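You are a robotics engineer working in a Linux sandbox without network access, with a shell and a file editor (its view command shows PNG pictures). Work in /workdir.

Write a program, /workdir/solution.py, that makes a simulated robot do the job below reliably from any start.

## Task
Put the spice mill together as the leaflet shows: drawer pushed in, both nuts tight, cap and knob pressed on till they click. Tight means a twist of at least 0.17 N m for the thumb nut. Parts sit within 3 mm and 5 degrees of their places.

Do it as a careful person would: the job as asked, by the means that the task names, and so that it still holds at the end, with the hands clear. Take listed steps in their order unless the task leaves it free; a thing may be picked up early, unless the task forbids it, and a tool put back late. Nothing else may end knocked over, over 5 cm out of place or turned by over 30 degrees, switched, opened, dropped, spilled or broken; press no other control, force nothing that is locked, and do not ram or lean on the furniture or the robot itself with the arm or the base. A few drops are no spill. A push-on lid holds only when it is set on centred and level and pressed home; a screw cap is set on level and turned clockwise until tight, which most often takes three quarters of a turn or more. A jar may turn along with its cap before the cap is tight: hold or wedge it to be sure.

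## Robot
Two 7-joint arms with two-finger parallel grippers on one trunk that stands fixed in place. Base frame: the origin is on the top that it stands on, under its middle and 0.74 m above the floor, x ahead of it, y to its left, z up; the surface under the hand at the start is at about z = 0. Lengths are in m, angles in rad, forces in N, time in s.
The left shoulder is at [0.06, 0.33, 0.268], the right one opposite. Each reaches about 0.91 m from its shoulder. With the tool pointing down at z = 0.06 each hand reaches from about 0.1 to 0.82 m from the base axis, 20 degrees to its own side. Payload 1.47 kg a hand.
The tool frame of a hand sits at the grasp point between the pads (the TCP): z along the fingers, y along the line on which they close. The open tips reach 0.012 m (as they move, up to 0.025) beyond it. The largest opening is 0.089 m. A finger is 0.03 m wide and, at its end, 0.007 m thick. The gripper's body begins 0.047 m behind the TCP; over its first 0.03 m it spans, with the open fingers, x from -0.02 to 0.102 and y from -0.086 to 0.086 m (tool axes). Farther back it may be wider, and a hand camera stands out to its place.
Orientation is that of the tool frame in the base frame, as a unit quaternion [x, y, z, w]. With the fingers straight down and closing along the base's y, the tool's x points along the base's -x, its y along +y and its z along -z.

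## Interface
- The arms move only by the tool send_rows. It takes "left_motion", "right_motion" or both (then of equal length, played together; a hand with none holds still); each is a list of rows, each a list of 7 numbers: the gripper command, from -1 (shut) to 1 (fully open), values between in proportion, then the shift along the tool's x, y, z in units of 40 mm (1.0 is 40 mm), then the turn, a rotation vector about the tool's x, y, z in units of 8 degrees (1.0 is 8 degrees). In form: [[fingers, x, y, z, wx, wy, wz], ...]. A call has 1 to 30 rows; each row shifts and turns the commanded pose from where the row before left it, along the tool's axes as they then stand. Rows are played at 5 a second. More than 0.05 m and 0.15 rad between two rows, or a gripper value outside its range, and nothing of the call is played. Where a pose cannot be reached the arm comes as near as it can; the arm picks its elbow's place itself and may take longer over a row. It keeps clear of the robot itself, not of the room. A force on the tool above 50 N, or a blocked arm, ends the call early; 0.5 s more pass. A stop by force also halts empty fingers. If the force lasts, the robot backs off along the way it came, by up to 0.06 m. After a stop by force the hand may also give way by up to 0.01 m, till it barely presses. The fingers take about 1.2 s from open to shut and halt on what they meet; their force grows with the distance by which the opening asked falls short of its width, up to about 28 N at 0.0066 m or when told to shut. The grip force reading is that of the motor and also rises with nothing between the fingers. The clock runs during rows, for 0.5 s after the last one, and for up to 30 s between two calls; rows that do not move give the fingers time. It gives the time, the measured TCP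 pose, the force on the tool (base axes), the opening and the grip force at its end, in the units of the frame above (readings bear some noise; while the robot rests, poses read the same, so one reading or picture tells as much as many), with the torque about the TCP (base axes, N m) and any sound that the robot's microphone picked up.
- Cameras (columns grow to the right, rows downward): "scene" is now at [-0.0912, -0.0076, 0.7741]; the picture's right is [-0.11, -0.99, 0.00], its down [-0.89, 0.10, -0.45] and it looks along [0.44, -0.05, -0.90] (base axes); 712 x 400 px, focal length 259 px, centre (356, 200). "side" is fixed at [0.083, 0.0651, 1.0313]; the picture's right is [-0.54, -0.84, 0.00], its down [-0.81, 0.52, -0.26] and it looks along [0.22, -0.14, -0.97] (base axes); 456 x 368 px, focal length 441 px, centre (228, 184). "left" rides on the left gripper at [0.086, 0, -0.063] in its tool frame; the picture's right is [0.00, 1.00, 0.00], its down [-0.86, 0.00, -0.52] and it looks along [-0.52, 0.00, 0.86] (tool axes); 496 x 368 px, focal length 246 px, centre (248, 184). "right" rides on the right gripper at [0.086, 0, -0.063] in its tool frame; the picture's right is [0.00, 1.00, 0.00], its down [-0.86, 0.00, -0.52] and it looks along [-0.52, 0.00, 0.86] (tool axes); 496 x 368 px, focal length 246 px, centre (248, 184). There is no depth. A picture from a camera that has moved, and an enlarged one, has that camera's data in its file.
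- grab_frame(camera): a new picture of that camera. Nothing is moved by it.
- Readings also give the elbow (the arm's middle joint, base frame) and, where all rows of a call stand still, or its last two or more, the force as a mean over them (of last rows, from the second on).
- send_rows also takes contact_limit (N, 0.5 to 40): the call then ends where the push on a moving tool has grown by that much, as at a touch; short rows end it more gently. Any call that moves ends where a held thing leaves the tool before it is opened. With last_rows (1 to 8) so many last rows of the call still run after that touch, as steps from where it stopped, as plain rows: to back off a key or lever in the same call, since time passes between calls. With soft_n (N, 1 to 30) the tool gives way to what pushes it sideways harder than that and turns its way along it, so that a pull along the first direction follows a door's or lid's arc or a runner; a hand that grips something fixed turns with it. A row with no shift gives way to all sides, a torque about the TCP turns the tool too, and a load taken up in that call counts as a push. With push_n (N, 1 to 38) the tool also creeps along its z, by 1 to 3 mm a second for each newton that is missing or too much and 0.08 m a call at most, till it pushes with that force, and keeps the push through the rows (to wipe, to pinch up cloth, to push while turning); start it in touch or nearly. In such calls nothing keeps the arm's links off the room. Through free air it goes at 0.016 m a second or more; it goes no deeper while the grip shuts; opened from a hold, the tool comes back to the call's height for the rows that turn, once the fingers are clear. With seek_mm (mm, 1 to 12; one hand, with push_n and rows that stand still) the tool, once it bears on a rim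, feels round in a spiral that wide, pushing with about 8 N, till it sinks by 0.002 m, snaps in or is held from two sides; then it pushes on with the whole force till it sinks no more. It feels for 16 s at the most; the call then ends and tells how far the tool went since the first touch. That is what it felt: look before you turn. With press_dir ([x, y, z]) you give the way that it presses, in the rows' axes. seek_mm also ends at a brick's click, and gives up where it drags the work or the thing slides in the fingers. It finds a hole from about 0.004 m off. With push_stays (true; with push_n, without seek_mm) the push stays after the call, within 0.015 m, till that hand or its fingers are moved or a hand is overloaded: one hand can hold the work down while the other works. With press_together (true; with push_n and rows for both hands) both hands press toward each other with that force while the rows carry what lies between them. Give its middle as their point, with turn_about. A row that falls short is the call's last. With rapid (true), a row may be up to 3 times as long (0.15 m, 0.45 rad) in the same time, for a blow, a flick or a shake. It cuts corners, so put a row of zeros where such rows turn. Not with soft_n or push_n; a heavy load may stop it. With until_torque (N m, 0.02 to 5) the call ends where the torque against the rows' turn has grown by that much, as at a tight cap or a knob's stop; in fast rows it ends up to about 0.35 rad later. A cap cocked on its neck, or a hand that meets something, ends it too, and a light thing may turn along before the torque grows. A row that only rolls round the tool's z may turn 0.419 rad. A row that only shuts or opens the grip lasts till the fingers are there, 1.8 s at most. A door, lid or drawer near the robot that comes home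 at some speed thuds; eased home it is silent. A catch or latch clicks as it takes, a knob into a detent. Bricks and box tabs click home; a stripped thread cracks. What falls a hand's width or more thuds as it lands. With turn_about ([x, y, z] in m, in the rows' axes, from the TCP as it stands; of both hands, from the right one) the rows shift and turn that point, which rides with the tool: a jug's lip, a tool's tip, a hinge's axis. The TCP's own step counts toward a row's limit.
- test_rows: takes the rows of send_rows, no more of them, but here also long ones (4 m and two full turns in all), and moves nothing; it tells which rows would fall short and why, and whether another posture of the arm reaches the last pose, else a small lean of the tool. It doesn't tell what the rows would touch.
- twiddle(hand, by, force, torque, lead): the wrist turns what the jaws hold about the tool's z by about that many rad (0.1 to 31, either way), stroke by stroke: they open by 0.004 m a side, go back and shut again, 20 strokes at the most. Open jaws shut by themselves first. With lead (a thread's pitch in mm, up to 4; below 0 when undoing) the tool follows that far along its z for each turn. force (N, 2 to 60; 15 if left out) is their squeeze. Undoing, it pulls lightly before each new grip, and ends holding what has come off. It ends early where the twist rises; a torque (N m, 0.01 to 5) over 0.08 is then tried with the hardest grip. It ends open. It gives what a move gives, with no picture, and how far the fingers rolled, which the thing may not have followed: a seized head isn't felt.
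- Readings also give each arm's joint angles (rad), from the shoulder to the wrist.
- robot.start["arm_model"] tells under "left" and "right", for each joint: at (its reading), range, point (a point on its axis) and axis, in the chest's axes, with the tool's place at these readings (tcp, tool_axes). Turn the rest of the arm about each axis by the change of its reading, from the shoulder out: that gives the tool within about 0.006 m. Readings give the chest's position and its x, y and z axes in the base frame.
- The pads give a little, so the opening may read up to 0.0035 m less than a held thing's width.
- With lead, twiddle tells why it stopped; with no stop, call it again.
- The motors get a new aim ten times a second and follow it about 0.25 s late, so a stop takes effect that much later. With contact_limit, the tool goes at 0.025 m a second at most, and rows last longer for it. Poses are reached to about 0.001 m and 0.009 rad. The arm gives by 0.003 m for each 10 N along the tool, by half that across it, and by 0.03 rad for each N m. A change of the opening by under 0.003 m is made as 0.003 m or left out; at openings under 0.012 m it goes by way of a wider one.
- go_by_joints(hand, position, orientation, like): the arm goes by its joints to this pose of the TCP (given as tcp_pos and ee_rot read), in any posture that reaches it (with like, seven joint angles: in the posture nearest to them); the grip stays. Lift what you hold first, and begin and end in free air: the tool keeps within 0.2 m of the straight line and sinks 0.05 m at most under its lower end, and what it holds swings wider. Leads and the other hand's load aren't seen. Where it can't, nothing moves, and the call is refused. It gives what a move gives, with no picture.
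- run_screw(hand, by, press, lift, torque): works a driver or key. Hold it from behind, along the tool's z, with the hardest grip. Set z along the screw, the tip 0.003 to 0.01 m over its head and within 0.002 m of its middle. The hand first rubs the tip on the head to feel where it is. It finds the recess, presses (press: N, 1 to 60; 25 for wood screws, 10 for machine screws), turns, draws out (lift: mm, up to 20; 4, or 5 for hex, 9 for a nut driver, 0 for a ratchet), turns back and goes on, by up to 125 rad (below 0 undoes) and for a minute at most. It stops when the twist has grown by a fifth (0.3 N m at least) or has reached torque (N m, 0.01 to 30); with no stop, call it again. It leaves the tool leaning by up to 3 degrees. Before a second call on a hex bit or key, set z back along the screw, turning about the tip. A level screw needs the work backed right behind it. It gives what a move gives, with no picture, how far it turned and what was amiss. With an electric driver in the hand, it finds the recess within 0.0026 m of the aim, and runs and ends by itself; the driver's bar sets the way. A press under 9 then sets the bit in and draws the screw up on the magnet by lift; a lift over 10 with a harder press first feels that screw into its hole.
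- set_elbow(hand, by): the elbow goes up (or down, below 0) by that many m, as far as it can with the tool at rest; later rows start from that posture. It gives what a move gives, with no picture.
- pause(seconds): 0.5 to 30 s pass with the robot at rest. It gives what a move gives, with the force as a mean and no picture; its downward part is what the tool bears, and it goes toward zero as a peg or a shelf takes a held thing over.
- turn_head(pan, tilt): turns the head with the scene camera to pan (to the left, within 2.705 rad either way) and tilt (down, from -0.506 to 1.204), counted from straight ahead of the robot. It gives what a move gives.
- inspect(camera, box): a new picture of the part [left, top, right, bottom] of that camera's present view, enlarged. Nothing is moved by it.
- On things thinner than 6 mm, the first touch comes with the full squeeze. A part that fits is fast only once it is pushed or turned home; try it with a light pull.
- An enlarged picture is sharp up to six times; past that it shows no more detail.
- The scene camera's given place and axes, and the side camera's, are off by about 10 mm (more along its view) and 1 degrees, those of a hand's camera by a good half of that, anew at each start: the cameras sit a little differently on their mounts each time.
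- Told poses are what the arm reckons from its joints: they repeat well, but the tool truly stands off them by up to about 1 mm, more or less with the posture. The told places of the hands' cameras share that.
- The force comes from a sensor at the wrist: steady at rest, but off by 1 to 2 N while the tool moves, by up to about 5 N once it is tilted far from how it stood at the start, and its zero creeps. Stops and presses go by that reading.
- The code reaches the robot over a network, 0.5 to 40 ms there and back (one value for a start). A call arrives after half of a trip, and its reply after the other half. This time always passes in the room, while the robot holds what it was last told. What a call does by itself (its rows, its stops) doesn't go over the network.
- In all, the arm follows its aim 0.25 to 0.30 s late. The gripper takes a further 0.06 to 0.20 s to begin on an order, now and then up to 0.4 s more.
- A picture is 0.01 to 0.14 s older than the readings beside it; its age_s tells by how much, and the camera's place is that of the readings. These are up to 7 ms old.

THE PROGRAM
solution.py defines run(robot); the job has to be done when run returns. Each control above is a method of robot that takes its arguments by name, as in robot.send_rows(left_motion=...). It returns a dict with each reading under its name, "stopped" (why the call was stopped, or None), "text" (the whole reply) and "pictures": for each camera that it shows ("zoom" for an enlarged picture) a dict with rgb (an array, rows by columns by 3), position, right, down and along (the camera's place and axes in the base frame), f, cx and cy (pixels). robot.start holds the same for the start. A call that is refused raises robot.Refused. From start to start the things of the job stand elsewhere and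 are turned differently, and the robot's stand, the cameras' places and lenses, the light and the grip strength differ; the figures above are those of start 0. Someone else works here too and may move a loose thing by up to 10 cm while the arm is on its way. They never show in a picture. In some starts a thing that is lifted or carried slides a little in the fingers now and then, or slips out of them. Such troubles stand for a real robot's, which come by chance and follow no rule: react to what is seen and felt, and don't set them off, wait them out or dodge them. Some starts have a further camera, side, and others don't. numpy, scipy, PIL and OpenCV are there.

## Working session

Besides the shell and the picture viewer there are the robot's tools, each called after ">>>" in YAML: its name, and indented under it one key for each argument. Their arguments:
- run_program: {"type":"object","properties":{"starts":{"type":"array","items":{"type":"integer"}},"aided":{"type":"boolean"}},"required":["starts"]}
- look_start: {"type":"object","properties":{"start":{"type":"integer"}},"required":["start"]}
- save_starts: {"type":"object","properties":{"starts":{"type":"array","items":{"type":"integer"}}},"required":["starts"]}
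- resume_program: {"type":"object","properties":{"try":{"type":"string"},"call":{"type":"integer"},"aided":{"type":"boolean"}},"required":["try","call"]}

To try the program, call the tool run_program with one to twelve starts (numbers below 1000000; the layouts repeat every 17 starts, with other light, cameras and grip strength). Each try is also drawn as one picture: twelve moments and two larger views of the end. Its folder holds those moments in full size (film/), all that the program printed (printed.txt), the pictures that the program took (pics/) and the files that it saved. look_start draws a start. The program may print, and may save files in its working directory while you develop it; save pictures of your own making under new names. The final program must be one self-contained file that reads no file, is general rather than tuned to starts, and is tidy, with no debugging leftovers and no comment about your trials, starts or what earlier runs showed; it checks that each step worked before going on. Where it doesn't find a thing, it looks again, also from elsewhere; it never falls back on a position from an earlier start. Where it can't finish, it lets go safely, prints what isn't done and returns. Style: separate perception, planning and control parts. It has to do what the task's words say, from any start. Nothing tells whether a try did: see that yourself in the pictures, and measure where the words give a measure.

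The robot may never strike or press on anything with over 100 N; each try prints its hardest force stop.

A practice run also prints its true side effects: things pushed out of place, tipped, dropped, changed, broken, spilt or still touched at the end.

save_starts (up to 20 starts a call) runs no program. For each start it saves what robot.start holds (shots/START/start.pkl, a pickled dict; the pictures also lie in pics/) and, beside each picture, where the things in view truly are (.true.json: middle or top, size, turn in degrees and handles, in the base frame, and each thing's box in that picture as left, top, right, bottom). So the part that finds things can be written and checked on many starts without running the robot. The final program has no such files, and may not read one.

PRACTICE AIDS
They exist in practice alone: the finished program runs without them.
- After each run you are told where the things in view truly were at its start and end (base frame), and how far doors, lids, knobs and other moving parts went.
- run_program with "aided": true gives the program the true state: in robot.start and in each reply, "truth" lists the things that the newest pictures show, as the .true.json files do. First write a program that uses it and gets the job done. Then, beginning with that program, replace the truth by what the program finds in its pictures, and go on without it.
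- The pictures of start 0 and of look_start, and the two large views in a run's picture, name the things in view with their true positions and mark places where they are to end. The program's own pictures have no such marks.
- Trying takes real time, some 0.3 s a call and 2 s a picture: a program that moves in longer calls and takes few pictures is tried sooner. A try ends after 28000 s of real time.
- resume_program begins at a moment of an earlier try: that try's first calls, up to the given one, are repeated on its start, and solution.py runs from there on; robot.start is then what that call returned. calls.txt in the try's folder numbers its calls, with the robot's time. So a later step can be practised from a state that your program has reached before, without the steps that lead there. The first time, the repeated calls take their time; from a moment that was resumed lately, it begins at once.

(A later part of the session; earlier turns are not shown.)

>>> run_program:
  starts: [102,103,104,105,106,107,108,109,110,111,112,113]
  aided: false

```text
start 102: the program ran to its end; ended at 1296 s after 771 calls; force stops 0; side effects: none; picture: runs/055_start102/film.png
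truly, at the start (base frame, m): spice mill case middle [0.38, -0.03, 0.058], turned -90.0 degrees; mill drawer middle [0.207, -0.291, 0.033], turned 63.0 degrees; cone spindle middle [0.426, 0.122, 0.067], turned 7.0 degrees; burr ring middle [0.381, 0.277, 0.025], turned 158.0 degrees; mill hopper middle [0.225, 0.194, 0.038], turned -156.0 degrees; setting wheel middle [0.468, -0.154, 0.016], turned 110.0 degrees; mill crank middle [0.411, -0.314, 0.025], turned 159.0 degrees; thumb nut middle [0.287, -0.059, 0.023], turned -139.0 degrees; thumb nut middle [0.256, -0.156, 0.023], turned -143.0 degrees; spindle cap middle [0.165, 0.042, 0.01], turned 95.0 degrees; crank knob middle [0.204, -0.101, 0.032], turned -69.0 degrees; spice mill leaflet middle [0.609, -0.01, 0.133], turned -88.0 degrees; spice mill board middle [0.33, -0.03, 0.011], turned -90.0 degrees
truly, at the end (base frame, m): spice mill case middle [0.38, -0.03, 0.058], turned -90.0 degrees; mill drawer middle [0.357, -0.029, 0.043], turned -90.0 degrees; cone spindle middle [0.38, -0.03, 0.118], turned 1.0 degrees; burr ring middle [0.379, -0.03, 0.087], turned 51.0 degrees; mill hopper middle [0.38, -0.03, 0.116], turned 90.0 degrees; setting wheel middle [0.38, -0.03, 0.146], turned 98.0 degrees; mill crank middle [0.38, -0.071, 0.161], turned -89.0 degrees; thumb nut middle [0.38, -0.104, 0.107], turned 55.0 degrees; thumb nut middle [0.38, 0.044, 0.107], turned 55.0 degrees; spindle cap middle [0.38, -0.031, 0.171], turned -170.0 degrees; crank knob middle [0.381, -0.114, 0.172], turned -63.0 degrees
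The spice mill is put together.

start 103: the program ran to its end; ended at 1300 s after 795 calls; force stops 0; side effects: none; picture: runs/055_start103/film.png
truly, at the start (base frame, m): spice mill case middle [0.38, 0.02, 0.058], turned -90.0 degrees; mill drawer middle [0.201, -0.274, 0.033], turned -174.0 degrees; cone spindle middle [0.543, 0.227, 0.011], turned 95.0 degrees; burr ring middle [0.419, 0.324, 0.025], turned 87.0 degrees; mill hopper middle [0.272, 0.297, 0.038], turned 96.0 degrees; setting wheel middle [0.426, 0.162, 0.016], turned -143.0 degrees; mill crank middle [0.35, -0.31, 0.025], turned 88.0 degrees; thumb nut middle [0.282, -0.047, 0.023], turned 100.0 degrees; thumb nut middle [0.222, -0.05, 0.023], turned 146.0 degrees; spindle cap middle [0.446, -0.261, 0.02], turned 95.0 degrees; crank knob middle [0.194, 0.172, 0.032], turned 61.0 degrees; spice mill leaflet middle [0.607, 0.007, 0.133], turned -90.0 degrees; spice mill board middle [0.33, 0.02, 0.011], turned -90.0 degrees
truly, at the end (base frame, m): spice mill case middle [0.381, 0.02, 0.058], turned -90.0 degrees; mill drawer middle [0.358, 0.02, 0.043], turned -90.0 degrees; cone spindle middle [0.381, 0.02, 0.118], turned -89.0 degrees; burr ring middle [0.381, 0.02, 0.087], turned -29.0 degrees; mill hopper middle [0.381, 0.02, 0.116], turned 90.0 degrees; setting wheel middle [0.381, 0.02, 0.146], turned 121.0 degrees; mill crank middle [0.382, -0.021, 0.161], turned -89.0 degrees; thumb nut middle [0.381, 0.094, 0.107], turned 41.0 degrees; thumb nut middle [0.381, -0.054, 0.107], turned -156.0 degrees; spindle cap middle [0.381, 0.019, 0.171], turned -175.0 degrees; crank knob middle [0.383, -0.064, 0.173], turned 24.0 degrees
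The spice mill is put together.

start 104: the program ran to its end; ended at 1560 s after 960 calls; force stops 0; side effects: none; picture: runs/055_start104/film.png
truly, at the start (base frame, m): spice mill case middle [0.333, -0.042, 0.058], turned -91.0 degrees; mill drawer middle [0.192, -0.396, 0.029], turned -19.0 degrees; cone spindle middle [0.384, 0.093, 0.067], turned -148.0 degrees; burr ring middle [0.336, 0.251, 0.025], turned -26.0 degrees; mill hopper middle [0.169, 0.194, 0.038], turned -178.0 degrees; setting wheel middle [0.4, -0.216, 0.016], turned 148.0 degrees; mill crank middle [0.311, -0.292, 0.025], turned 75.0 degrees; thumb nut middle [0.212, -0.088, 0.023], turned 93.0 degrees; thumb nut middle [0.134, 0.019, 0.012], turned 176.0 degrees; spindle cap middle [0.289, 0.13, 0.02], turned -155.0 degrees; crank knob middle [0.019, -0.094, 0.013], turned -92.0 degrees; spice mill leaflet middle [0.549, -0.074, 0.133], turned -91.0 degrees; spice mill board middle [0.283, -0.041, 0.011], turned -91.0 degrees
truly, at the end (base frame, m): spice mill case middle [0.333, -0.043, 0.058], turned -91.0 degrees; mill drawer middle [0.31, -0.043, 0.043], turned -91.0 degrees; cone spindle middle [0.332, -0.043, 0.118], turned 180.0 degrees; burr ring middle [0.332, -0.043, 0.087], turned -136.0 degrees; mill hopper middle [0.332, -0.043, 0.116], turned -91.0 degrees; setting wheel middle [0.332, -0.043, 0.146], turned -18.0 degrees; mill crank middle [0.332, -0.083, 0.161], turned -90.0 degrees; thumb nut middle [0.332, -0.117, 0.107], turned 38.0 degrees; thumb nut middle [0.334, 0.031, 0.107], turned -71.0 degrees; spindle cap middle [0.332, -0.043, 0.171], turned -85.0 degrees; crank knob middle [0.332, -0.126, 0.173], turned 180.0 degrees
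Trying to put the crank on: the fingers did not shut on the part.
The spice mill is put together.

start 105: the program ran to its end; ended at 1567 s after 1002 calls; force stops 0; side effects: none; picture: runs/055_start105/film.png
truly, at the start (base frame, m): spice mill case middle [0.38, 0.02, 0.058], turned -90.0 degrees; mill drawer middle [0.223, -0.314, 0.033], turned -117.0 degrees; cone spindle middle [0.461, 0.231, 0.067], turned -165.0 degrees; burr ring middle [0.386, 0.372, 0.024], turned 17.0 degrees; mill hopper middle [0.193, 0.147, 0.038], turned -180.0 degrees; setting wheel middle [0.46, 0.158, 0.016], turned 151.0 degrees; mill crank middle [0.429, -0.258, 0.025], turned -77.0 degrees; thumb nut middle [0.359, -0.17, 0.023], turned 3.0 degrees; thumb nut middle [0.283, 0.046, 0.023], turned 28.0 degrees; spindle cap middle [0.249, -0.019, 0.02], turned -6.0 degrees; crank knob middle [0.082, 0.244, 0.013], turned 93.0 degrees; spice mill board middle [0.33, 0.02, 0.011], turned -90.0 degrees; spice mill leaflet middle [0.61, 0.021, 0.133], turned -91.0 degrees
truly, at the end (base frame, m): spice mill case middle [0.38, 0.02, 0.058], turned -90.0 degrees; mill drawer middle [0.358, 0.021, 0.043], turned -90.0 degrees; cone spindle middle [0.38, 0.021, 0.118], turned 179.0 degrees; burr ring middle [0.38, 0.021, 0.087], turned -3.0 degrees; mill hopper middle [0.381, 0.02, 0.116], turned 90.0 degrees; setting wheel middle [0.381, 0.02, 0.146], turned 71.0 degrees; mill crank middle [0.379, -0.02, 0.161], turned -91.0 degrees; thumb nut middle [0.381, 0.094, 0.107], turned 73.0 degrees; thumb nut middle [0.38, -0.054, 0.107], turned -113.0 degrees; spindle cap middle [0.38, 0.02, 0.17], turned 18.0 degrees; crank knob middle [0.379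, -0.063, 0.173], turned -42.0 degrees
Trying to push the drawer in: the fingers did not shut on the part.
Trying to screw the second nut tight: the thumb nut slipped out of the fingers.
Trying to screw the second nut tight: the thumb nut slipped out of the fingers.
The spice mill is put together.

start 106: the program ran to its end; ended at 1411 s after 858 calls; force stops 0; side effects: none; picture: runs/055_start106/film.png
truly, at the start (base frame, m): spice mill case middle [0.377, 0.014, 0.058], turned -89.0 degrees; mill drawer middle [0.264, -0.337, 0.03], turned 26.0 degrees; cone spindle middle [0.457, 0.104, 0.019], turned 57.0 degrees; burr ring middle [0.366, 0.256, 0.025], turned -160.0 degrees; mill hopper middle [0.259, 0.232, 0.038], turned -89.0 degrees; setting wheel middle [0.419, -0.136, 0.016], turned -89.0 degrees; mill crank middle [0.43, -0.235, 0.025], turned -148.0 degrees; thumb nut middle [0.257, -0.06, 0.023], turned 158.0 degrees; thumb nut middle [0.205, 0.024, 0.023], turned 66.0 degrees; spindle cap middle [0.179, -0.148, 0.01], turned 99.0 degrees; crank knob middle [0.215, -0.214, 0.032], turned 123.0 degrees; spice mill board middle [0.327, 0.013, 0.011], turned -89.0 degrees; spice mill leaflet middle [0.614, 0.075, 0.133], turned -90.0 degrees
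truly, at the end (base frame, m): spice mill case middle [0.377, 0.014, 0.058], turned -89.0 degrees; mill drawer middle [0.355, 0.014, 0.043], turned -89.0 degrees; cone spindle middle [0.377, 0.014, 0.118], turned -89.0 degrees; burr ring middle [0.377, 0.014, 0.087], turned 86.0 degrees; mill hopper middle [0.376, 0.014, 0.116], turned -89.0 degrees; setting wheel middle [0.377, 0.014, 0.146], turned 43.0 degrees; mill crank middle [0.377, -0.027, 0.161], turned -89.0 degrees; thumb nut middle [0.376, 0.088, 0.107], turned 120.0 degrees; thumb nut middle [0.378, -0.06, 0.107], turned 141.0 degrees; spindle cap middle [0.377, 0.014, 0.17], turned 163.0 degrees; crank knob middle [0.377, -0.069, 0.174], turned 156.0 degrees
The spice mill is put together.

start 107: the program ran to its end; ended at 1334 s after 837 calls; force stops 0; side effects: none; picture: runs/055_start107/film.png
truly, at the start (base frame, m): spice mill case middle [0.409, 0.045, 0.058], turned -107.0 degrees; mill drawer middle [0.242, -0.299, 0.032], turned -129.0 degrees; cone spindle middle [0.437, 0.283, 0.039], turned -78.0 degrees; burr ring middle [0.451, 0.32, 0.025], turned -53.0 degrees; mill hopper middle [0.224, 0.112, 0.038], turned -171.0 degrees; setting wheel middle [0.432, -0.129, 0.016], turned 95.0 degrees; mill crank middle [0.367, -0.275, 0.025], turned -84.0 degrees; thumb nut middle [0.348, 0.18, 0.023], turned -86.0 degrees; thumb nut middle [0.21, 0.014, 0.023], turned 109.0 degrees; spindle cap middle [0.459, -0.226, 0.02], turned -137.0 degrees; crank knob middle [0.271, 0.024, 0.032], turned -50.0 degrees; spice mill board middle [0.33, 0.04, 0.011], turned -91.0 degrees; spice mill leaflet middle [0.61, 0.001, 0.133], turned -90.0 degrees
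truly, at the end (base frame, m): spice mill case middle [0.409, 0.045, 0.058], turned -107.0 degrees; mill drawer middle [0.387, 0.052, 0.043], turned -107.0 degrees; cone spindle middle [0.409, 0.045, 0.118], turned -107.0 degrees; burr ring middle [0.409, 0.045, 0.087], turned -18.0 degrees; mill hopper middle [0.41, 0.045, 0.116], turned 72.0 degrees; setting wheel middle [0.41, 0.045, 0.146], turned 175.0 degrees; mill crank middle [0.397, 0.006, 0.162], turned -107.0 degrees; thumb nut middle [0.431, 0.115, 0.107], turned -87.0 degrees; thumb nut middle [0.387, -0.026, 0.107], turned -124.0 degrees; spindle cap middle [0.409, 0.045, 0.171], turned -153.0 degrees; crank knob middle [0.385, -0.035, 0.174], turned -46.0 degrees
The spice mill is put together.

start 108: the program ran to its end; ended at 1240 s after 769 calls; force stops 0; side effects: none; picture: runs/055_start108/film.png
truly, at the start (base frame, m): spice mill case middle [0.384, 0.045, 0.058], turned -91.0 degrees; mill drawer middle [0.208, -0.255, 0.033], turned -107.0 degrees; cone spindle middle [0.437, 0.229, 0.067], turned 99.0 degrees; burr ring middle [0.42, 0.327, 0.025], turned 72.0 degrees; mill hopper middle [0.272, 0.266, 0.038], turned -91.0 degrees; setting wheel middle [0.409, -0.084, 0.016], turned 87.0 degrees; mill crank middle [0.386, -0.26, 0.025], turned 157.0 degrees; thumb nut middle [0.357, -0.106, 0.023], turned -139.0 degrees; thumb nut middle [0.205, 0.198, 0.023], turned 150.0 degrees; spindle cap middle [0.216, -0.143, 0.02], turned -78.0 degrees; crank knob middle [0.274, 0.068, 0.032], turned -148.0 degrees; spice mill leaflet middle [0.6, 0.031, 0.133], turned -92.0 degrees; spice mill board middle [0.334, 0.045, 0.011], turned -91.0 degrees
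truly, at the end (base frame, m): spice mill case middle [0.384, 0.045, 0.058], turned -90.0 degrees; mill drawer middle [0.362, 0.046, 0.043], turned -90.0 degrees; cone spindle middle [0.384, 0.045, 0.118], turned 89.0 degrees; burr ring middle [0.384, 0.045, 0.087], turned -46.0 degrees; mill hopper middle [0.384, 0.045, 0.116], turned -90.0 degrees; setting wheel middle [0.385, 0.045, 0.146], turned 117.0 degrees; mill crank middle [0.384, 0.004, 0.162], turned -91.0 degrees; thumb nut middle [0.384, -0.029, 0.107], turned -48.0 degrees; thumb nut middle [0.384, 0.119, 0.107], turned -165.0 degrees; spindle cap middle [0.384, 0.045, 0.171], turned -148.0 degrees; crank knob middle [0.383, -0.038, 0.174], turned -144.0 degrees
The spice mill is put together.

start 109: the program ran to its end; ended at 1677 s after 1048 calls; force stops 0; side effects: none; picture: runs/055_start109/film.png
truly, at the start (base frame, m): spice mill case middle [0.373, 0.048, 0.058], turned 14.0 degrees; mill drawer middle [0.221, -0.287, 0.033], turned 41.0 degrees; cone spindle middle [0.465, 0.216, 0.067], turned 142.0 degrees; burr ring middle [0.36, 0.285, 0.025], turned 149.0 degrees; mill hopper middle [0.265, 0.24, 0.038], turned -90.0 degrees; setting wheel middle [0.469, -0.133, 0.016], turned -142.0 degrees; mill crank middle [0.387, -0.219, 0.025], turned 142.0 degrees; thumb nut middle [0.338, -0.119, 0.023], turned -94.0 degrees; thumb nut middle [0.136, -0.037, 0.011], turned 40.0 degrees; spindle cap middle [0.332, -0.072, 0.02], turned 127.0 degrees; crank knob middle [0.078, 0.173, 0.013], turned -73.0 degrees; spice mill board middle [0.33, 0.02, 0.011], turned -90.0 degrees; spice mill leaflet middle [0.616, 0.036, 0.133], turned -89.0 degrees
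truly, at the end (base frame, m): spice mill case middle [0.374, 0.047, 0.058], turned 14.0 degrees; mill drawer middle [0.38, 0.025, 0.043], turned 14.0 degrees; cone spindle middle [0.373, 0.047, 0.118], turned 105.0 degrees; burr ring middle [0.373, 0.047, 0.087], turned 147.0 degrees; mill hopper middle [0.374, 0.047, 0.116], turned -166.0 degrees; setting wheel middle [0.374, 0.047, 0.146], turned -102.0 degrees; mill crank middle [0.413, 0.057, 0.161], turned 15.0 degrees; thumb nut middle [0.302, 0.029, 0.107], turned 46.0 degrees; thumb nut middle [0.445, 0.065, 0.107], turned -110.0 degrees; spindle cap middle [0.374, 0.047, 0.17], turned -153.0 degrees; crank knob middle [0.454, 0.068, 0.173], turned -16.0 degrees
Trying to screw the second nut tight: the fingers did not shut on the part.
Trying to put the setting wheel on: the setting wheel slipped out of the fingers.
Trying to put the setting wheel on: the setting wheel slipped out of the fingers.
The spice mill is put together.

start 110: the program ran to its end; ended at 1370 s after 852 calls; force stops 0; side effects: none; picture: runs/055_start110/film.png
truly, at the start (base frame, m): spice mill case middle [0.38, 0.012, 0.058], turned -91.0 degrees; mill drawer middle [0.252, -0.288, 0.033], turned -25.0 degrees; cone spindle middle [0.461, 0.212, 0.067], turned -94.0 degrees; burr ring middle [0.388, 0.322, 0.025], turned 70.0 degrees; mill hopper middle [0.294, 0.35, 0.037], turned 92.0 degrees; setting wheel middle [0.426, -0.192, 0.016], turned 150.0 degrees; mill crank middle [0.43, -0.299, 0.025], turned -49.0 degrees; thumb nut middle [0.264, -0.038, 0.023], turned 122.0 degrees; thumb nut middle [0.292, 0.01, 0.023], turned 71.0 degrees; spindle cap middle [0.198, 0.141, 0.02],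 turned -80.0 degrees; crank knob middle [0.59, 0.3, 0.014], turned -90.0 degrees; spice mill leaflet middle [0.597, 0.023, 0.133], turned -89.0 degrees; spice mill board middle [0.33, 0.013, 0.011], turned -91.0 degrees
truly, at the end (base frame, m): spice mill case middle [0.38, 0.012, 0.058], turned -91.0 degrees; mill drawer middle [0.358, 0.012, 0.043], turned -91.0 degrees; cone spindle middle [0.38, 0.011, 0.118], turned -92.0 degrees; burr ring middle [0.38, 0.012, 0.087], turned -46.0 degrees; mill hopper middle [0.381, 0.012, 0.116], turned 89.0 degrees; setting wheel middle [0.381, 0.012, 0.146], turned 176.0 degrees; mill crank middle [0.379, -0.029, 0.162], turned -91.0 degrees; thumb nut middle [0.379, -0.062, 0.107], turned -77.0 degrees; thumb nut middle [0.382, 0.086, 0.107], turned 83.0 degrees; spindle cap middle [0.38, 0.011, 0.17], turned -62.0 degrees; crank knob middle [0.378, -0.071, 0.174], turned -68.0 degrees
Trying to screw the first nut tight: the fingers did not shut on the part.
The spice mill is put together.

start 111: the program ran to its end; ended at 1520 s after 963 calls; force stops 0; side effects: none; picture: runs/055_start111/film.png
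truly, at the start (base frame, m): spice mill case middle [0.381, 0.012, 0.058], turned 102.0 degrees; mill drawer middle [0.235, -0.274, 0.033], turned 134.0 degrees; cone spindle middle [0.451, 0.253, 0.02], turned -32.0 degrees; burr ring middle [0.427, 0.327, 0.025], turned 173.0 degrees; mill hopper middle [0.246, 0.264, 0.038], turned -99.0 degrees; setting wheel middle [0.436, -0.193, 0.016], turned 166.0 degrees; mill crank middle [0.369, -0.217, 0.025], turned -89.0 degrees; thumb nut middle [0.261, -0.072, 0.023], turned 147.0 degrees; thumb nut middle [0.191, 0.136, 0.023], turned 178.0 degrees; spindle cap middle [0.333, -0.137, 0.02], turned 151.0 degrees; crank knob middle [0.247, 0.036, 0.032], turned 23.0 degrees; spice mill leaflet middle [0.59, 0.051, 0.133], turned -90.0 degrees; spice mill board middle [0.328, 0.022, 0.011], turned -89.0 degrees
truly, at the end (base frame, m): spice mill case middle [0.378, 0.013, 0.058], turned -93.0 degrees; mill drawer middle [0.356, 0.015, 0.043], turned -93.0 degrees; cone spindle middle [0.379, 0.013, 0.118], turned -93.0 degrees; burr ring middle [0.378, 0.013, 0.087], turned 42.0 degrees; mill hopper middle [0.379, 0.013, 0.116], turned -93.0 degrees; setting wheel middle [0.379, 0.013, 0.146], turned -138.0 degrees; mill crank middle [0.377, -0.028, 0.161], turned -93.0 degrees; thumb nut middle [0.374, -0.061, 0.107], turned 106.0 degrees; thumb nut middle [0.382, 0.087, 0.107], turned -151.0 degrees; spindle cap middle [0.379, 0.012, 0.171], turned -173.0 degrees; crank knob middle [0.375, -0.07, 0.174], turned 15.0 degrees
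Trying to push the drawer in: the drawer slipped out of the fingers.
Trying to put the spindle in: the spindle slipped out of the fingers.
The spice mill is put together.

start 112: the program ran to its end; ended at 1322 s after 815 calls; force stops 0; side effects: none; picture: runs/055_start112/film.png
truly, at the start (base frame, m): spice mill case middle [0.365, 0.063, 0.058], turned 88.0 degrees; mill drawer middle [0.186, -0.2, 0.033], turned 26.0 degrees; cone spindle middle [0.465, 0.3, 0.067], turned -33.0 degrees; burr ring middle [0.378, 0.425, 0.025], turned -129.0 degrees; mill hopper middle [0.271, 0.325, 0.038], turned -94.0 degrees; setting wheel middle [0.473, 0.17, 0.012], turned -91.0 degrees; mill crank middle [0.34, -0.14, 0.025], turned -94.0 degrees; thumb nut middle [0.296, -0.059, 0.023], turned -65.0 degrees; thumb nut middle [0.162, -0.044, 0.012], turned -128.0 degrees; spindle cap middle [0.243, -0.049, 0.02], turned 54.0 degrees; crank knob middle [0.223, 0.059, 0.032], turned -31.0 degrees; spice mill leaflet middle [0.608, 0.082, 0.133], turned -92.0 degrees; spice mill board middle [0.321, 0.101, 0.011], turned -94.0 degrees
truly, at the end (base frame, m): spice mill case middle [0.367, 0.065, 0.058], turned -86.0 degrees; mill drawer middle [0.345, 0.063, 0.043], turned -86.0 degrees; cone spindle middle [0.367, 0.064, 0.118], turned 3.0 degrees; burr ring middle [0.367, 0.064, 0.087], turned 104.0 degrees; mill hopper middle [0.367, 0.064, 0.116], turned -86.0 degrees; setting wheel middle [0.367, 0.064, 0.146], turned 126.0 degrees; mill crank middle [0.369, 0.024, 0.161], turned -87.0 degrees; thumb nut middle [0.362, 0.139, 0.107], turned 133.0 degrees; thumb nut middle [0.372, -0.009, 0.107], turned -33.0 degrees; spindle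 cap middle [0.367, 0.064, 0.171], turned 17.0 degrees; crank knob middle [0.371, -0.019, 0.173], turned -55.0 degrees
The spice mill is put together.

start 113: the program ran to its end; ended at 1590 s after 976 calls; force stops 0; side effects: none; picture: runs/055_start113/film.png
truly, at the start (base frame, m): spice mill case middle [0.395, 0.071, 0.058], turned -89.0 degrees; mill drawer middle [0.251, -0.287, 0.03], turned -122.0 degrees; cone spindle middle [0.42, 0.195, 0.067], turned 79.0 degrees; burr ring middle [0.443, 0.301, 0.025], turned -96.0 degrees; mill hopper middle [0.368, 0.415, 0.035], turned -176.0 degrees; setting wheel middle [0.401, -0.07, 0.016], turned -88.0 degrees; mill crank middle [0.435, -0.245, 0.025], turned -81.0 degrees; thumb nut middle [0.159, 0.08, 0.011], turned -94.0 degrees; thumb nut middle [0.248, -0.083, 0.023], turned -89.0 degrees; spindle cap middle [0.303, 0.127, 0.02], turned 88.0 degrees; crank knob middle [0.253, 0.063, 0.032], turned -34.0 degrees; spice mill leaflet middle [0.605, 0.07, 0.133], turned -90.0 degrees; spice mill board middle [0.345, 0.07, 0.011], turned -89.0 degrees
truly, at the end (base frame, m): spice mill case middle [0.394, 0.071, 0.058], turned -89.0 degrees; mill drawer middle [0.372, 0.07, 0.043], turned -89.0 degrees; cone spindle middle [0.395, 0.071, 0.118], turned 1.0 degrees; burr ring middle [0.395, 0.071, 0.087], turned 127.0 degrees; mill hopper middle [0.395, 0.072, 0.116], turned 91.0 degrees; setting wheel middle [0.395, 0.072, 0.146], turned 17.0 degrees; mill crank middle [0.397, 0.031, 0.161], turned -89.0 degrees; thumb nut middle [0.393, 0.145, 0.107], turned 103.0 degrees; thumb nut middle [0.396, -0.003, 0.107], turned 3.0 degrees; spindle cap middle [0.395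, 0.071, 0.171], turned -90.0 degrees; crank knob middle [0.398, -0.012, 0.173], turned -57.0 degrees
Trying to screw the second nut tight: the thumb nut slipped out of the fingers.
The spice mill is put together.
```

```bash
cd /workdir; cp solution.py /tmp/final_055.py; cp -r src /tmp/src_055; ls runs/055_start102; head -c 900 runs/055_start102/calls.txt; echo; sed -n 430,445p runs/055_start102/calls.txt | cut -c1-260; cat runs/055_start102/printed.txt; ls -la --time-style=full-iso runs/055_*/film.png | awk '{print $7,$9}'
```

```text
calls.txt
film
film.png
pics
printed.txt
solution.py
1 0.2 s test_rows
2 5.5 s send_rows
3 6.3 s go_by_joints
4 6.5 s test_rows
5 11.9 s send_rows
6 13.1 s set_elbow
7 13.8 s go_by_joints
8 14.9 s turn_head
9 14.9 s inspect
10 15.0 s inspect
11 15.0 s inspect
12 15.1 s inspect
13 15.1 s inspect
14 15.1 s inspect
15 15.2 s test_rows
16 17.6 s send_rows
17 18.4 s go_by_joints
18 19.4 s pause
19 19.4 s inspect
20 19.5 s inspect
21 19.5 s inspect
22 19.5 s inspect
23 19.7 s test_rows
24 22.3 s send_rows
25 23.1 s go_by_joints
26 23.2 s test_rows
27 25.5 s send_rows
28 26.3 s go_by_joints
29 27.3 s pause
30 27.4 s inspect
31 27.4 s inspect
32 27.4 s inspect
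33 27.5 s inspect
34 30.9 s test_rows
35 32.7 s send_rows
36 33.7 s set_elbow
37 34.5 s go_by_joints
38 35.9 s send_rows
39 36.9 s pause
40 36.9 s inspect
41 38.3 s send_rows
42 39.3 s pause
43 39.4 s inspect
44 41.0 s test_rows
45 43.6 s send_rows
46 44.6 s set_elbow
47 45.4 s go_by_joints

430 738.1 s send_rows
431 739.9 s send_rows
432 741.1 s send_rows
433 742.3 s send_rows
434 743.2 s send_rows
435 744.6 s send_rows
436 745.0 s test_rows
437 749.8 s send_rows
438 750.6 s go_by_joints
439 751.6 s pause
440 751.6 s inspect
441 752.1 s test_rows
442 756.9 s send_rows
443 757.7 s go_by_joints
444 758.7 s pause
445 758.7 s inspect
The spice mill is put together.
00:00:00.000000000 runs/055_start102/film.png
00:00:00.000000000 runs/055_start103/film.png
00:00:00.000000000 runs/055_start104/film.png
00:00:00.000000000 runs/055_start105/film.png
00:00:00.000000000 runs/055_start106/film.png
00:00:00.000000000 runs/055_start107/film.png
00:00:00.000000000 runs/055_start108/film.png
00:00:00.000000000 runs/055_start109/film.png
00:00:00.000000000 runs/055_start110/film.png
00:00:00.000000000 runs/055_start111/film.png
00:00:00.000000000 runs/055_start112/film.png
00:00:00.000000000 runs/055_start113/film.png
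```

View /workdir/runs/055_start111/film.png

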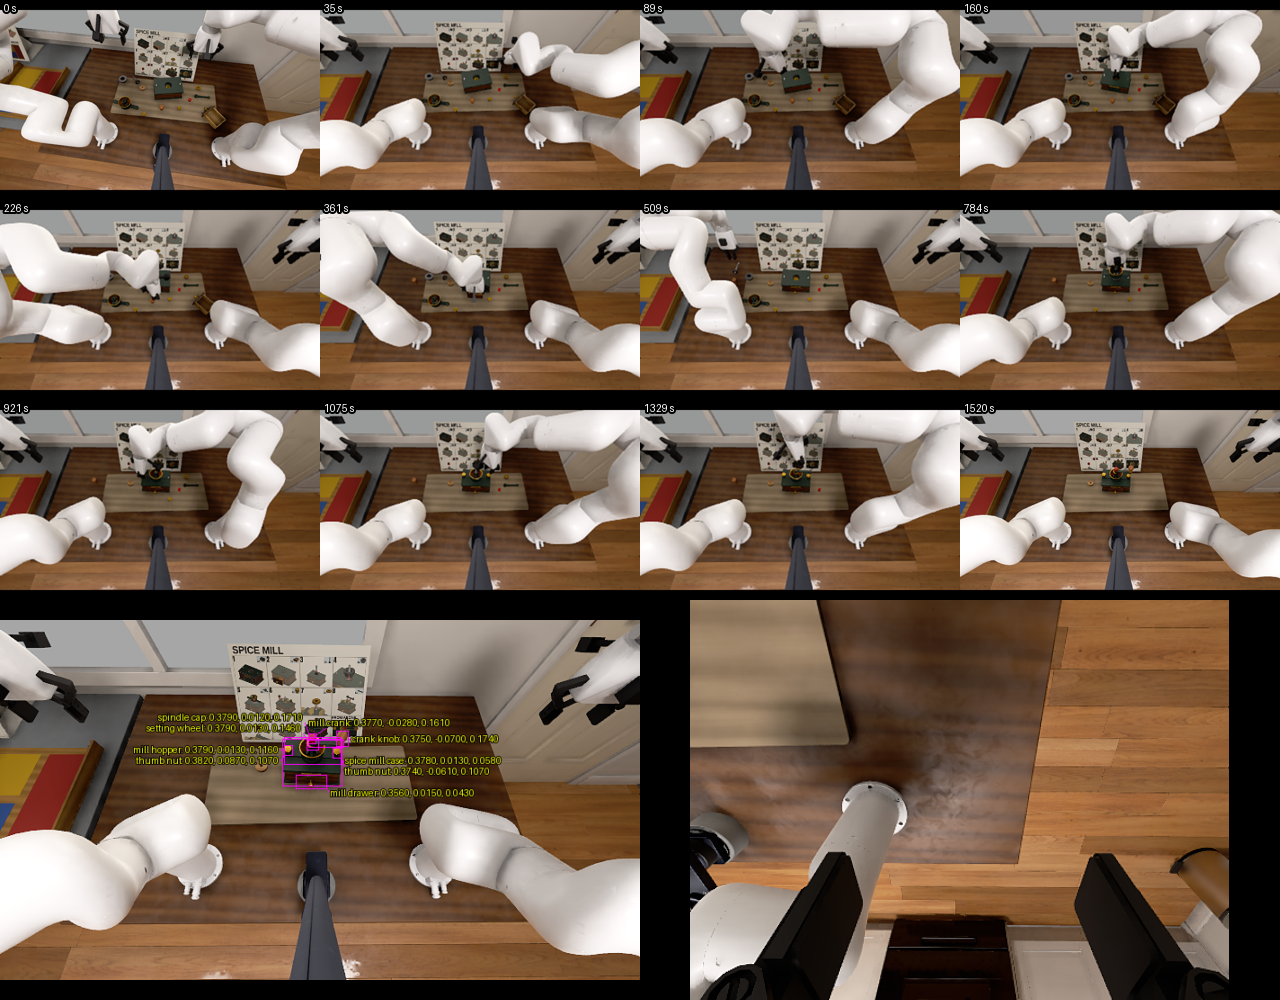

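>>> run_program:
  starts: [114,115,116,117,118]
  aided: false

```text
start 114: the program ran to its end; ended at 1471 s after 937 calls; force stops 0; side effects: none; picture: runs/056_start114/film.png
truly, at the start (base frame, m): spice mill case middle [0.373, 0.044, 0.058], turned -89.0 degrees; mill drawer middle [0.216, -0.301, 0.031], turned 124.0 degrees; cone spindle middle [0.453, 0.226, 0.067], turned 125.0 degrees; burr ring middle [0.456, 0.322, 0.025], turned 90.0 degrees; mill hopper middle [0.184, 0.245, 0.038], turned 88.0 degrees; setting wheel middle [0.383, -0.164, 0.016], turned -73.0 degrees; mill crank middle [0.422, -0.254, 0.025], turned 172.0 degrees; thumb nut middle [0.287, 0.022, 0.023], turned 10.0 degrees; thumb nut middle [0.35, -0.11, 0.023], turned -105.0 degrees; spindle cap middle [0.202, -0.007, 0.02], turned 75.0 degrees; crank knob middle [0.333, 0.171, 0.032], turned -25.0 degrees; spice mill leaflet middle [0.606, 0.03, 0.133], turned -88.0 degrees; spice mill board middle [0.323, 0.044, 0.011], turned -89.0 degrees
truly, at the end (base frame, m): spice mill case middle [0.373, 0.044, 0.058], turned -89.0 degrees; mill drawer middle [0.35, 0.044, 0.043], turned -89.0 degrees; cone spindle middle [0.373, 0.044, 0.118], turned 92.0 degrees; burr ring middle [0.372, 0.045, 0.087], turned -23.0 degrees; mill hopper middle [0.373, 0.045, 0.116], turned 91.0 degrees; setting wheel middle [0.373, 0.045, 0.146], turned -37.0 degrees; mill crank middle [0.374, 0.004, 0.161], turned -88.0 degrees; thumb nut middle [0.374, -0.03, 0.107], turned 63.0 degrees; thumb nut middle [0.371, 0.118, 0.107], turned 65.0 degrees; spindle cap middle [0.373, 0.044, 0.171], turned -168.0 degrees; crank knob middle [0.376, -0.039, 0.173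], turned -63.0 degrees
Trying to push the drawer in: the fingers did not shut on the part.
The spice mill is put together.

start 115: the program ran to its end; ended at 1619 s after 1078 calls; force stops 0; side effects: none; picture: runs/056_start115/film.png
truly, at the start (base frame, m): spice mill case middle [0.374, 0.038, 0.058], turned -88.0 degrees; mill drawer middle [0.266, -0.241, 0.033], turned -137.0 degrees; cone spindle middle [0.516, -0.086, 0.044], turned -100.0 degrees; burr ring middle [0.419, 0.263, 0.025], turned 66.0 degrees; mill hopper middle [0.222, 0.252, 0.038], turned -114.0 degrees; setting wheel middle [0.373, -0.16, 0.016], turned -3.0 degrees; mill crank middle [0.417, -0.259, 0.025], turned -89.0 degrees; thumb nut middle [0.261, -0.067, 0.023], turned -44.0 degrees; thumb nut middle [0.224, 0.065, 0.023], turned 139.0 degrees; spindle cap middle [0.358, -0.091, 0.02], turned -152.0 degrees; crank knob middle [0.34, 0.18, 0.032], turned -157.0 degrees; spice mill board middle [0.324, 0.036, 0.011], turned -88.0 degrees; spice mill leaflet middle [0.611, 0.017, 0.133], turned -89.0 degrees
truly, at the end (base frame, m): spice mill case middle [0.372, 0.035, 0.058], turned -89.0 degrees; mill drawer middle [0.349, 0.035, 0.043], turned -89.0 degrees; cone spindle middle [0.372, 0.035, 0.118], turned 91.0 degrees; burr ring middle [0.371, 0.035, 0.087], turned -90.0 degrees; mill hopper middle [0.372, 0.035, 0.116], turned -89.0 degrees; setting wheel middle [0.372, 0.035, 0.146], turned 1.0 degrees; mill crank middle [0.372, -0.006, 0.161], turned -89.0 degrees; thumb nut middle [0.371, 0.109, 0.107], turned -91.0 degrees; thumb nut middle [0.373, -0.039, 0.107], turned -160.0 degrees; spindle cap middle [0.372, 0.034, 0.171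], turned -120.0 degrees; crank knob middle [0.373, -0.049, 0.173], turned 92.0 degrees
Trying to push the drawer in: stopped in row 4 (left hand): the held thing left the tool; the commanded pose is now the measured one.
Trying to push the drawer in: the drawer slipped out of the fingers.
Trying to put the burr ring in: the burr ring slipped out of the fingers.
Trying to put the hopper on: the hopper slipped out of the fingers.
The spice mill is put together.

start 116: the program ran to its end; ended at 1244 s after 782 calls; force stops 0; side effects: none; picture: runs/056_start116/film.png
truly, at the start (base frame, m): spice mill case middle [0.38, 0.02, 0.058], turned -90.0 degrees; mill drawer middle [0.269, -0.288, 0.033], turned 29.0 degrees; cone spindle middle [0.443, 0.145, 0.067], turned -156.0 degrees; burr ring middle [0.413, 0.249, 0.025], turned 114.0 degrees; mill hopper middle [0.287, 0.26, 0.038], turned -73.0 degrees; setting wheel middle [0.437, -0.157, 0.016], turned -163.0 degrees; mill crank middle [0.387, -0.267, 0.025], turned -77.0 degrees; thumb nut middle [0.295, -0.112, 0.023], turned -155.0 degrees; thumb nut middle [0.2, -0.129, 0.023], turned -164.0 degrees; spindle cap middle [0.291, 0.003, 0.02], turned -85.0 degrees; crank knob middle [0.196, 0.089, 0.032], turned -47.0 degrees; spice mill leaflet middle [0.6, 0.042, 0.133], turned -93.0 degrees; spice mill board middle [0.33, 0.02, 0.011], turned -90.0 degrees
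truly, at the end (base frame, m): spice mill case middle [0.38, 0.021, 0.058], turned -90.0 degrees; mill drawer middle [0.358, 0.021, 0.043], turned -90.0 degrees; cone spindle middle [0.381, 0.021, 0.118], turned -179.0 degrees; burr ring middle [0.38, 0.021, 0.087], turned 39.0 degrees; mill hopper middle [0.38, 0.021, 0.116], turned -90.0 degrees; setting wheel middle [0.38, 0.021, 0.146], turned 83.0 degrees; mill crank middle [0.381, -0.02, 0.161], turned -89.0 degrees; thumb nut middle [0.38, 0.095, 0.107], turned 31.0 degrees; thumb nut middle [0.38, -0.053, 0.107], turned -67.0 degrees; spindle cap middle [0.38, 0.02, 0.171], turned 7.0 degrees; crank knob middle [0.381, -0.063, 0.173], turned -37.0 degrees
The spice mill is put together.

start 117: the program ran to its end; ended at 1601 s after 1037 calls; force stops 0; side effects: none; picture: runs/056_start117/film.png
truly, at the start (base frame, m): spice mill case middle [0.313, -0.076, 0.058], turned -11.0 degrees; mill drawer middle [0.21, -0.34, 0.033], turned -90.0 degrees; cone spindle middle [0.347, 0.132, 0.067], turned -48.0 degrees; burr ring middle [0.364, 0.261, 0.02], turned 67.0 degrees; mill hopper middle [0.199, 0.091, 0.038], turned -25.0 degrees; setting wheel middle [0.408, -0.197, 0.016], turned -117.0 degrees; mill crank middle [0.344, -0.364, 0.025], turned 47.0 degrees; thumb nut middle [0.223, -0.209, 0.023], turned -11.0 degrees; thumb nut middle [0.175, -0.127, 0.023], turned 147.0 degrees; spindle cap middle [0.228, -0.429, 0.01], turned -179.0 degrees; crank knob middle [0.153, -0.237, 0.032], turned 89.0 degrees; spice mill leaflet middle [0.554, -0.117, 0.133], turned -89.0 degrees; spice mill board middle [0.28, -0.08, 0.011], turned -90.0 degrees
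truly, at the end (base frame, m): spice mill case middle [0.312, -0.079, 0.058], turned -12.0 degrees; mill drawer middle [0.307, -0.101, 0.043], turned -12.0 degrees; cone spindle middle [0.313, -0.079, 0.118], turned -103.0 degrees; burr ring middle [0.312, -0.079, 0.087], turned 122.0 degrees; mill hopper middle [0.312, -0.078, 0.116], turned -13.0 degrees; setting wheel middle [0.312, -0.079, 0.146], turned 67.0 degrees; mill crank middle [0.353, -0.087, 0.161], turned -13.0 degrees; thumb nut middle [0.385, -0.094, 0.107], turned 165.0 degrees; thumb nut middle [0.24, -0.063, 0.107], turned -28.0 degrees; spindle cap middle [0.313, -0.079, 0.171], turned -64.0 degrees; crank knob middle [0.394, -0.096, 0.172], turned 108.0 degrees
Trying to push the drawer in: the thumb nut slipped out of the fingers.
The spice mill is put together.

start 118: the program ran to its end; ended at 1338 s after 830 calls; force stops 0; side effects: none; picture: runs/056_start118/film.png
truly, at the start (base frame, m): spice mill case middle [0.38, 0.009, 0.058], turned -88.0 degrees; mill drawer middle [0.239, -0.316, 0.033], turned -109.0 degrees; cone spindle middle [0.461, 0.191, 0.067], turned -83.0 degrees; burr ring middle [0.448, 0.312, 0.025], turned -23.0 degrees; mill hopper middle [0.202, 0.21, 0.038], turned 163.0 degrees; setting wheel middle [0.393, -0.177, 0.016], turned 142.0 degrees; mill crank middle [0.434, -0.265, 0.025], turned 79.0 degrees; thumb nut middle [0.289, -0.057, 0.023], turned -36.0 degrees; thumb nut middle [0.268, 0.038, 0.023], turned 96.0 degrees; spindle cap middle [0.192, -0.044, 0.02], turned -26.0 degrees; crank knob middle [0.338, 0.219, 0.032], turned 57.0 degrees; spice mill board middle [0.33, 0.008, 0.011], turned -88.0 degrees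; spice mill leaflet middle [0.605, 0.02, 0.133], turned -90.0 degrees
truly, at the end (base frame, m): spice mill case middle [0.379, 0.01, 0.058], turned -88.0 degrees; mill drawer middle [0.357, 0.009, 0.043], turned -88.0 degrees; cone spindle middle [0.379, 0.009, 0.118], turned -178.0 degrees; burr ring middle [0.379, 0.009, 0.087], turned -142.0 degrees; mill hopper middle [0.38, 0.009, 0.116], turned 91.0 degrees; setting wheel middle [0.379, 0.009, 0.146], turned 120.0 degrees; mill crank middle [0.381, -0.032, 0.161], turned -88.0 degrees; thumb nut middle [0.381, -0.064, 0.107], turned -93.0 degrees; thumb nut middle [0.377, 0.083, 0.107], turned -7.0 degrees; spindle cap middle [0.379, 0.008, 0.171], turned -35.0 degrees; crank knob middle [0.383, -0.074, 0.173], turned 22.0 degrees
The spice mill is put together.
```

```bash
cd /workdir; cmp solution.py runs/056_start118/solution.py && cmp solution.py runs/055_start102/solution.py && echo same; grep -cE "slipped|left the tool" runs/05[56]_*/printed.txt | grep -v ":0"; grep -c "did not shut" runs/05[56]_*/printed.txt | grep -v ":0"; grep -L "The spice mill is put together" runs/05[56]_*/printed.txt
```

```text
same
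runs/055_start105/printed.txt:2
runs/055_start109/printed.txt:2
runs/055_start111/printed.txt:2
runs/055_start113/printed.txt:1
runs/056_start115/printed.txt:4
runs/056_start117/printed.txt:1
runs/055_start104/printed.txt:1
runs/055_start105/printed.txt:1
runs/055_start109/printed.txt:1
runs/055_start110/printed.txt:1
runs/056_start114/printed.txt:1
```

View /workdir/runs/056_start115/film.png

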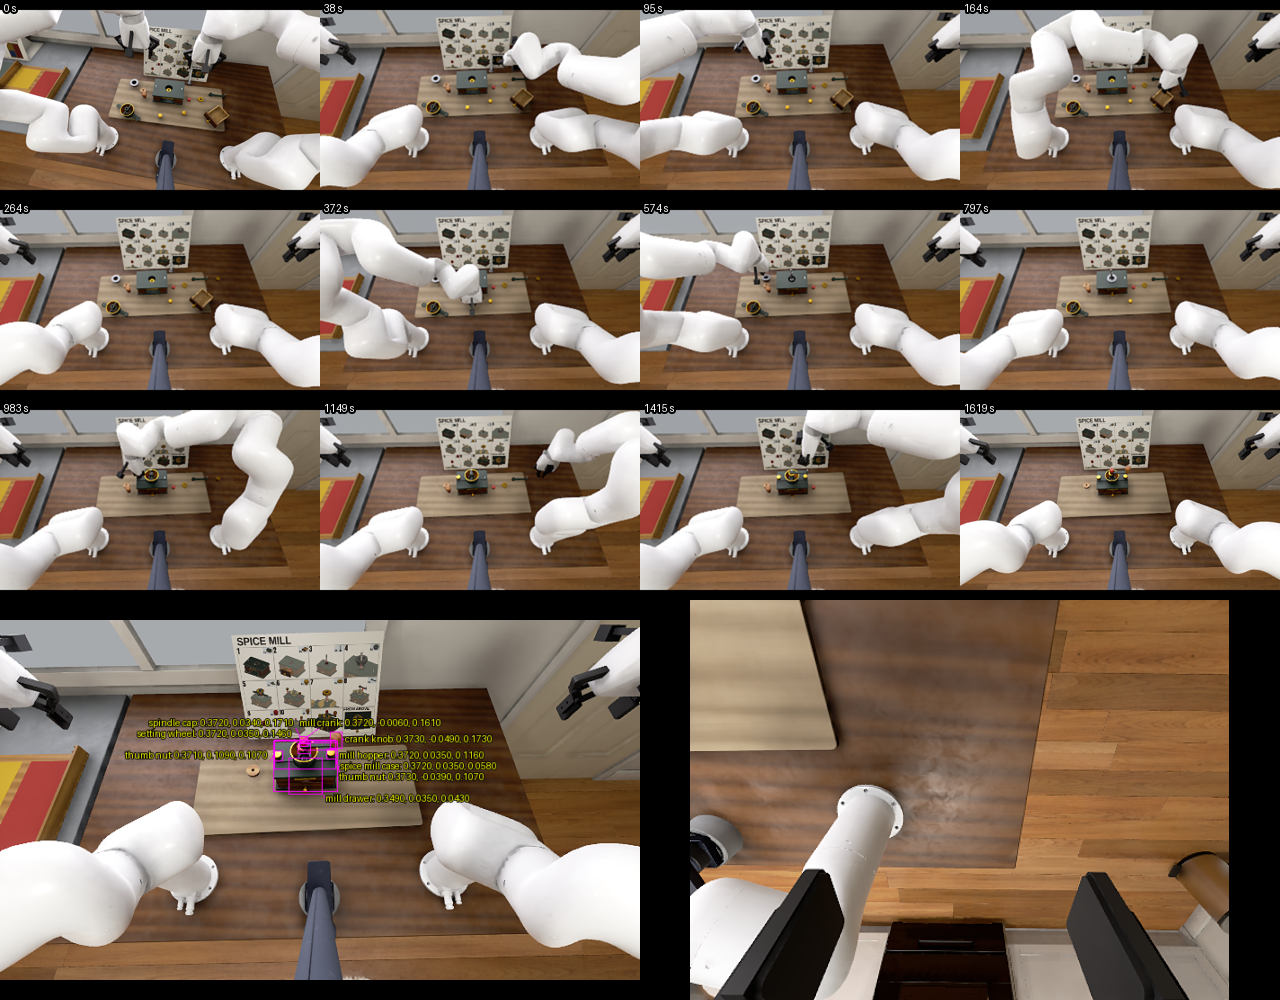

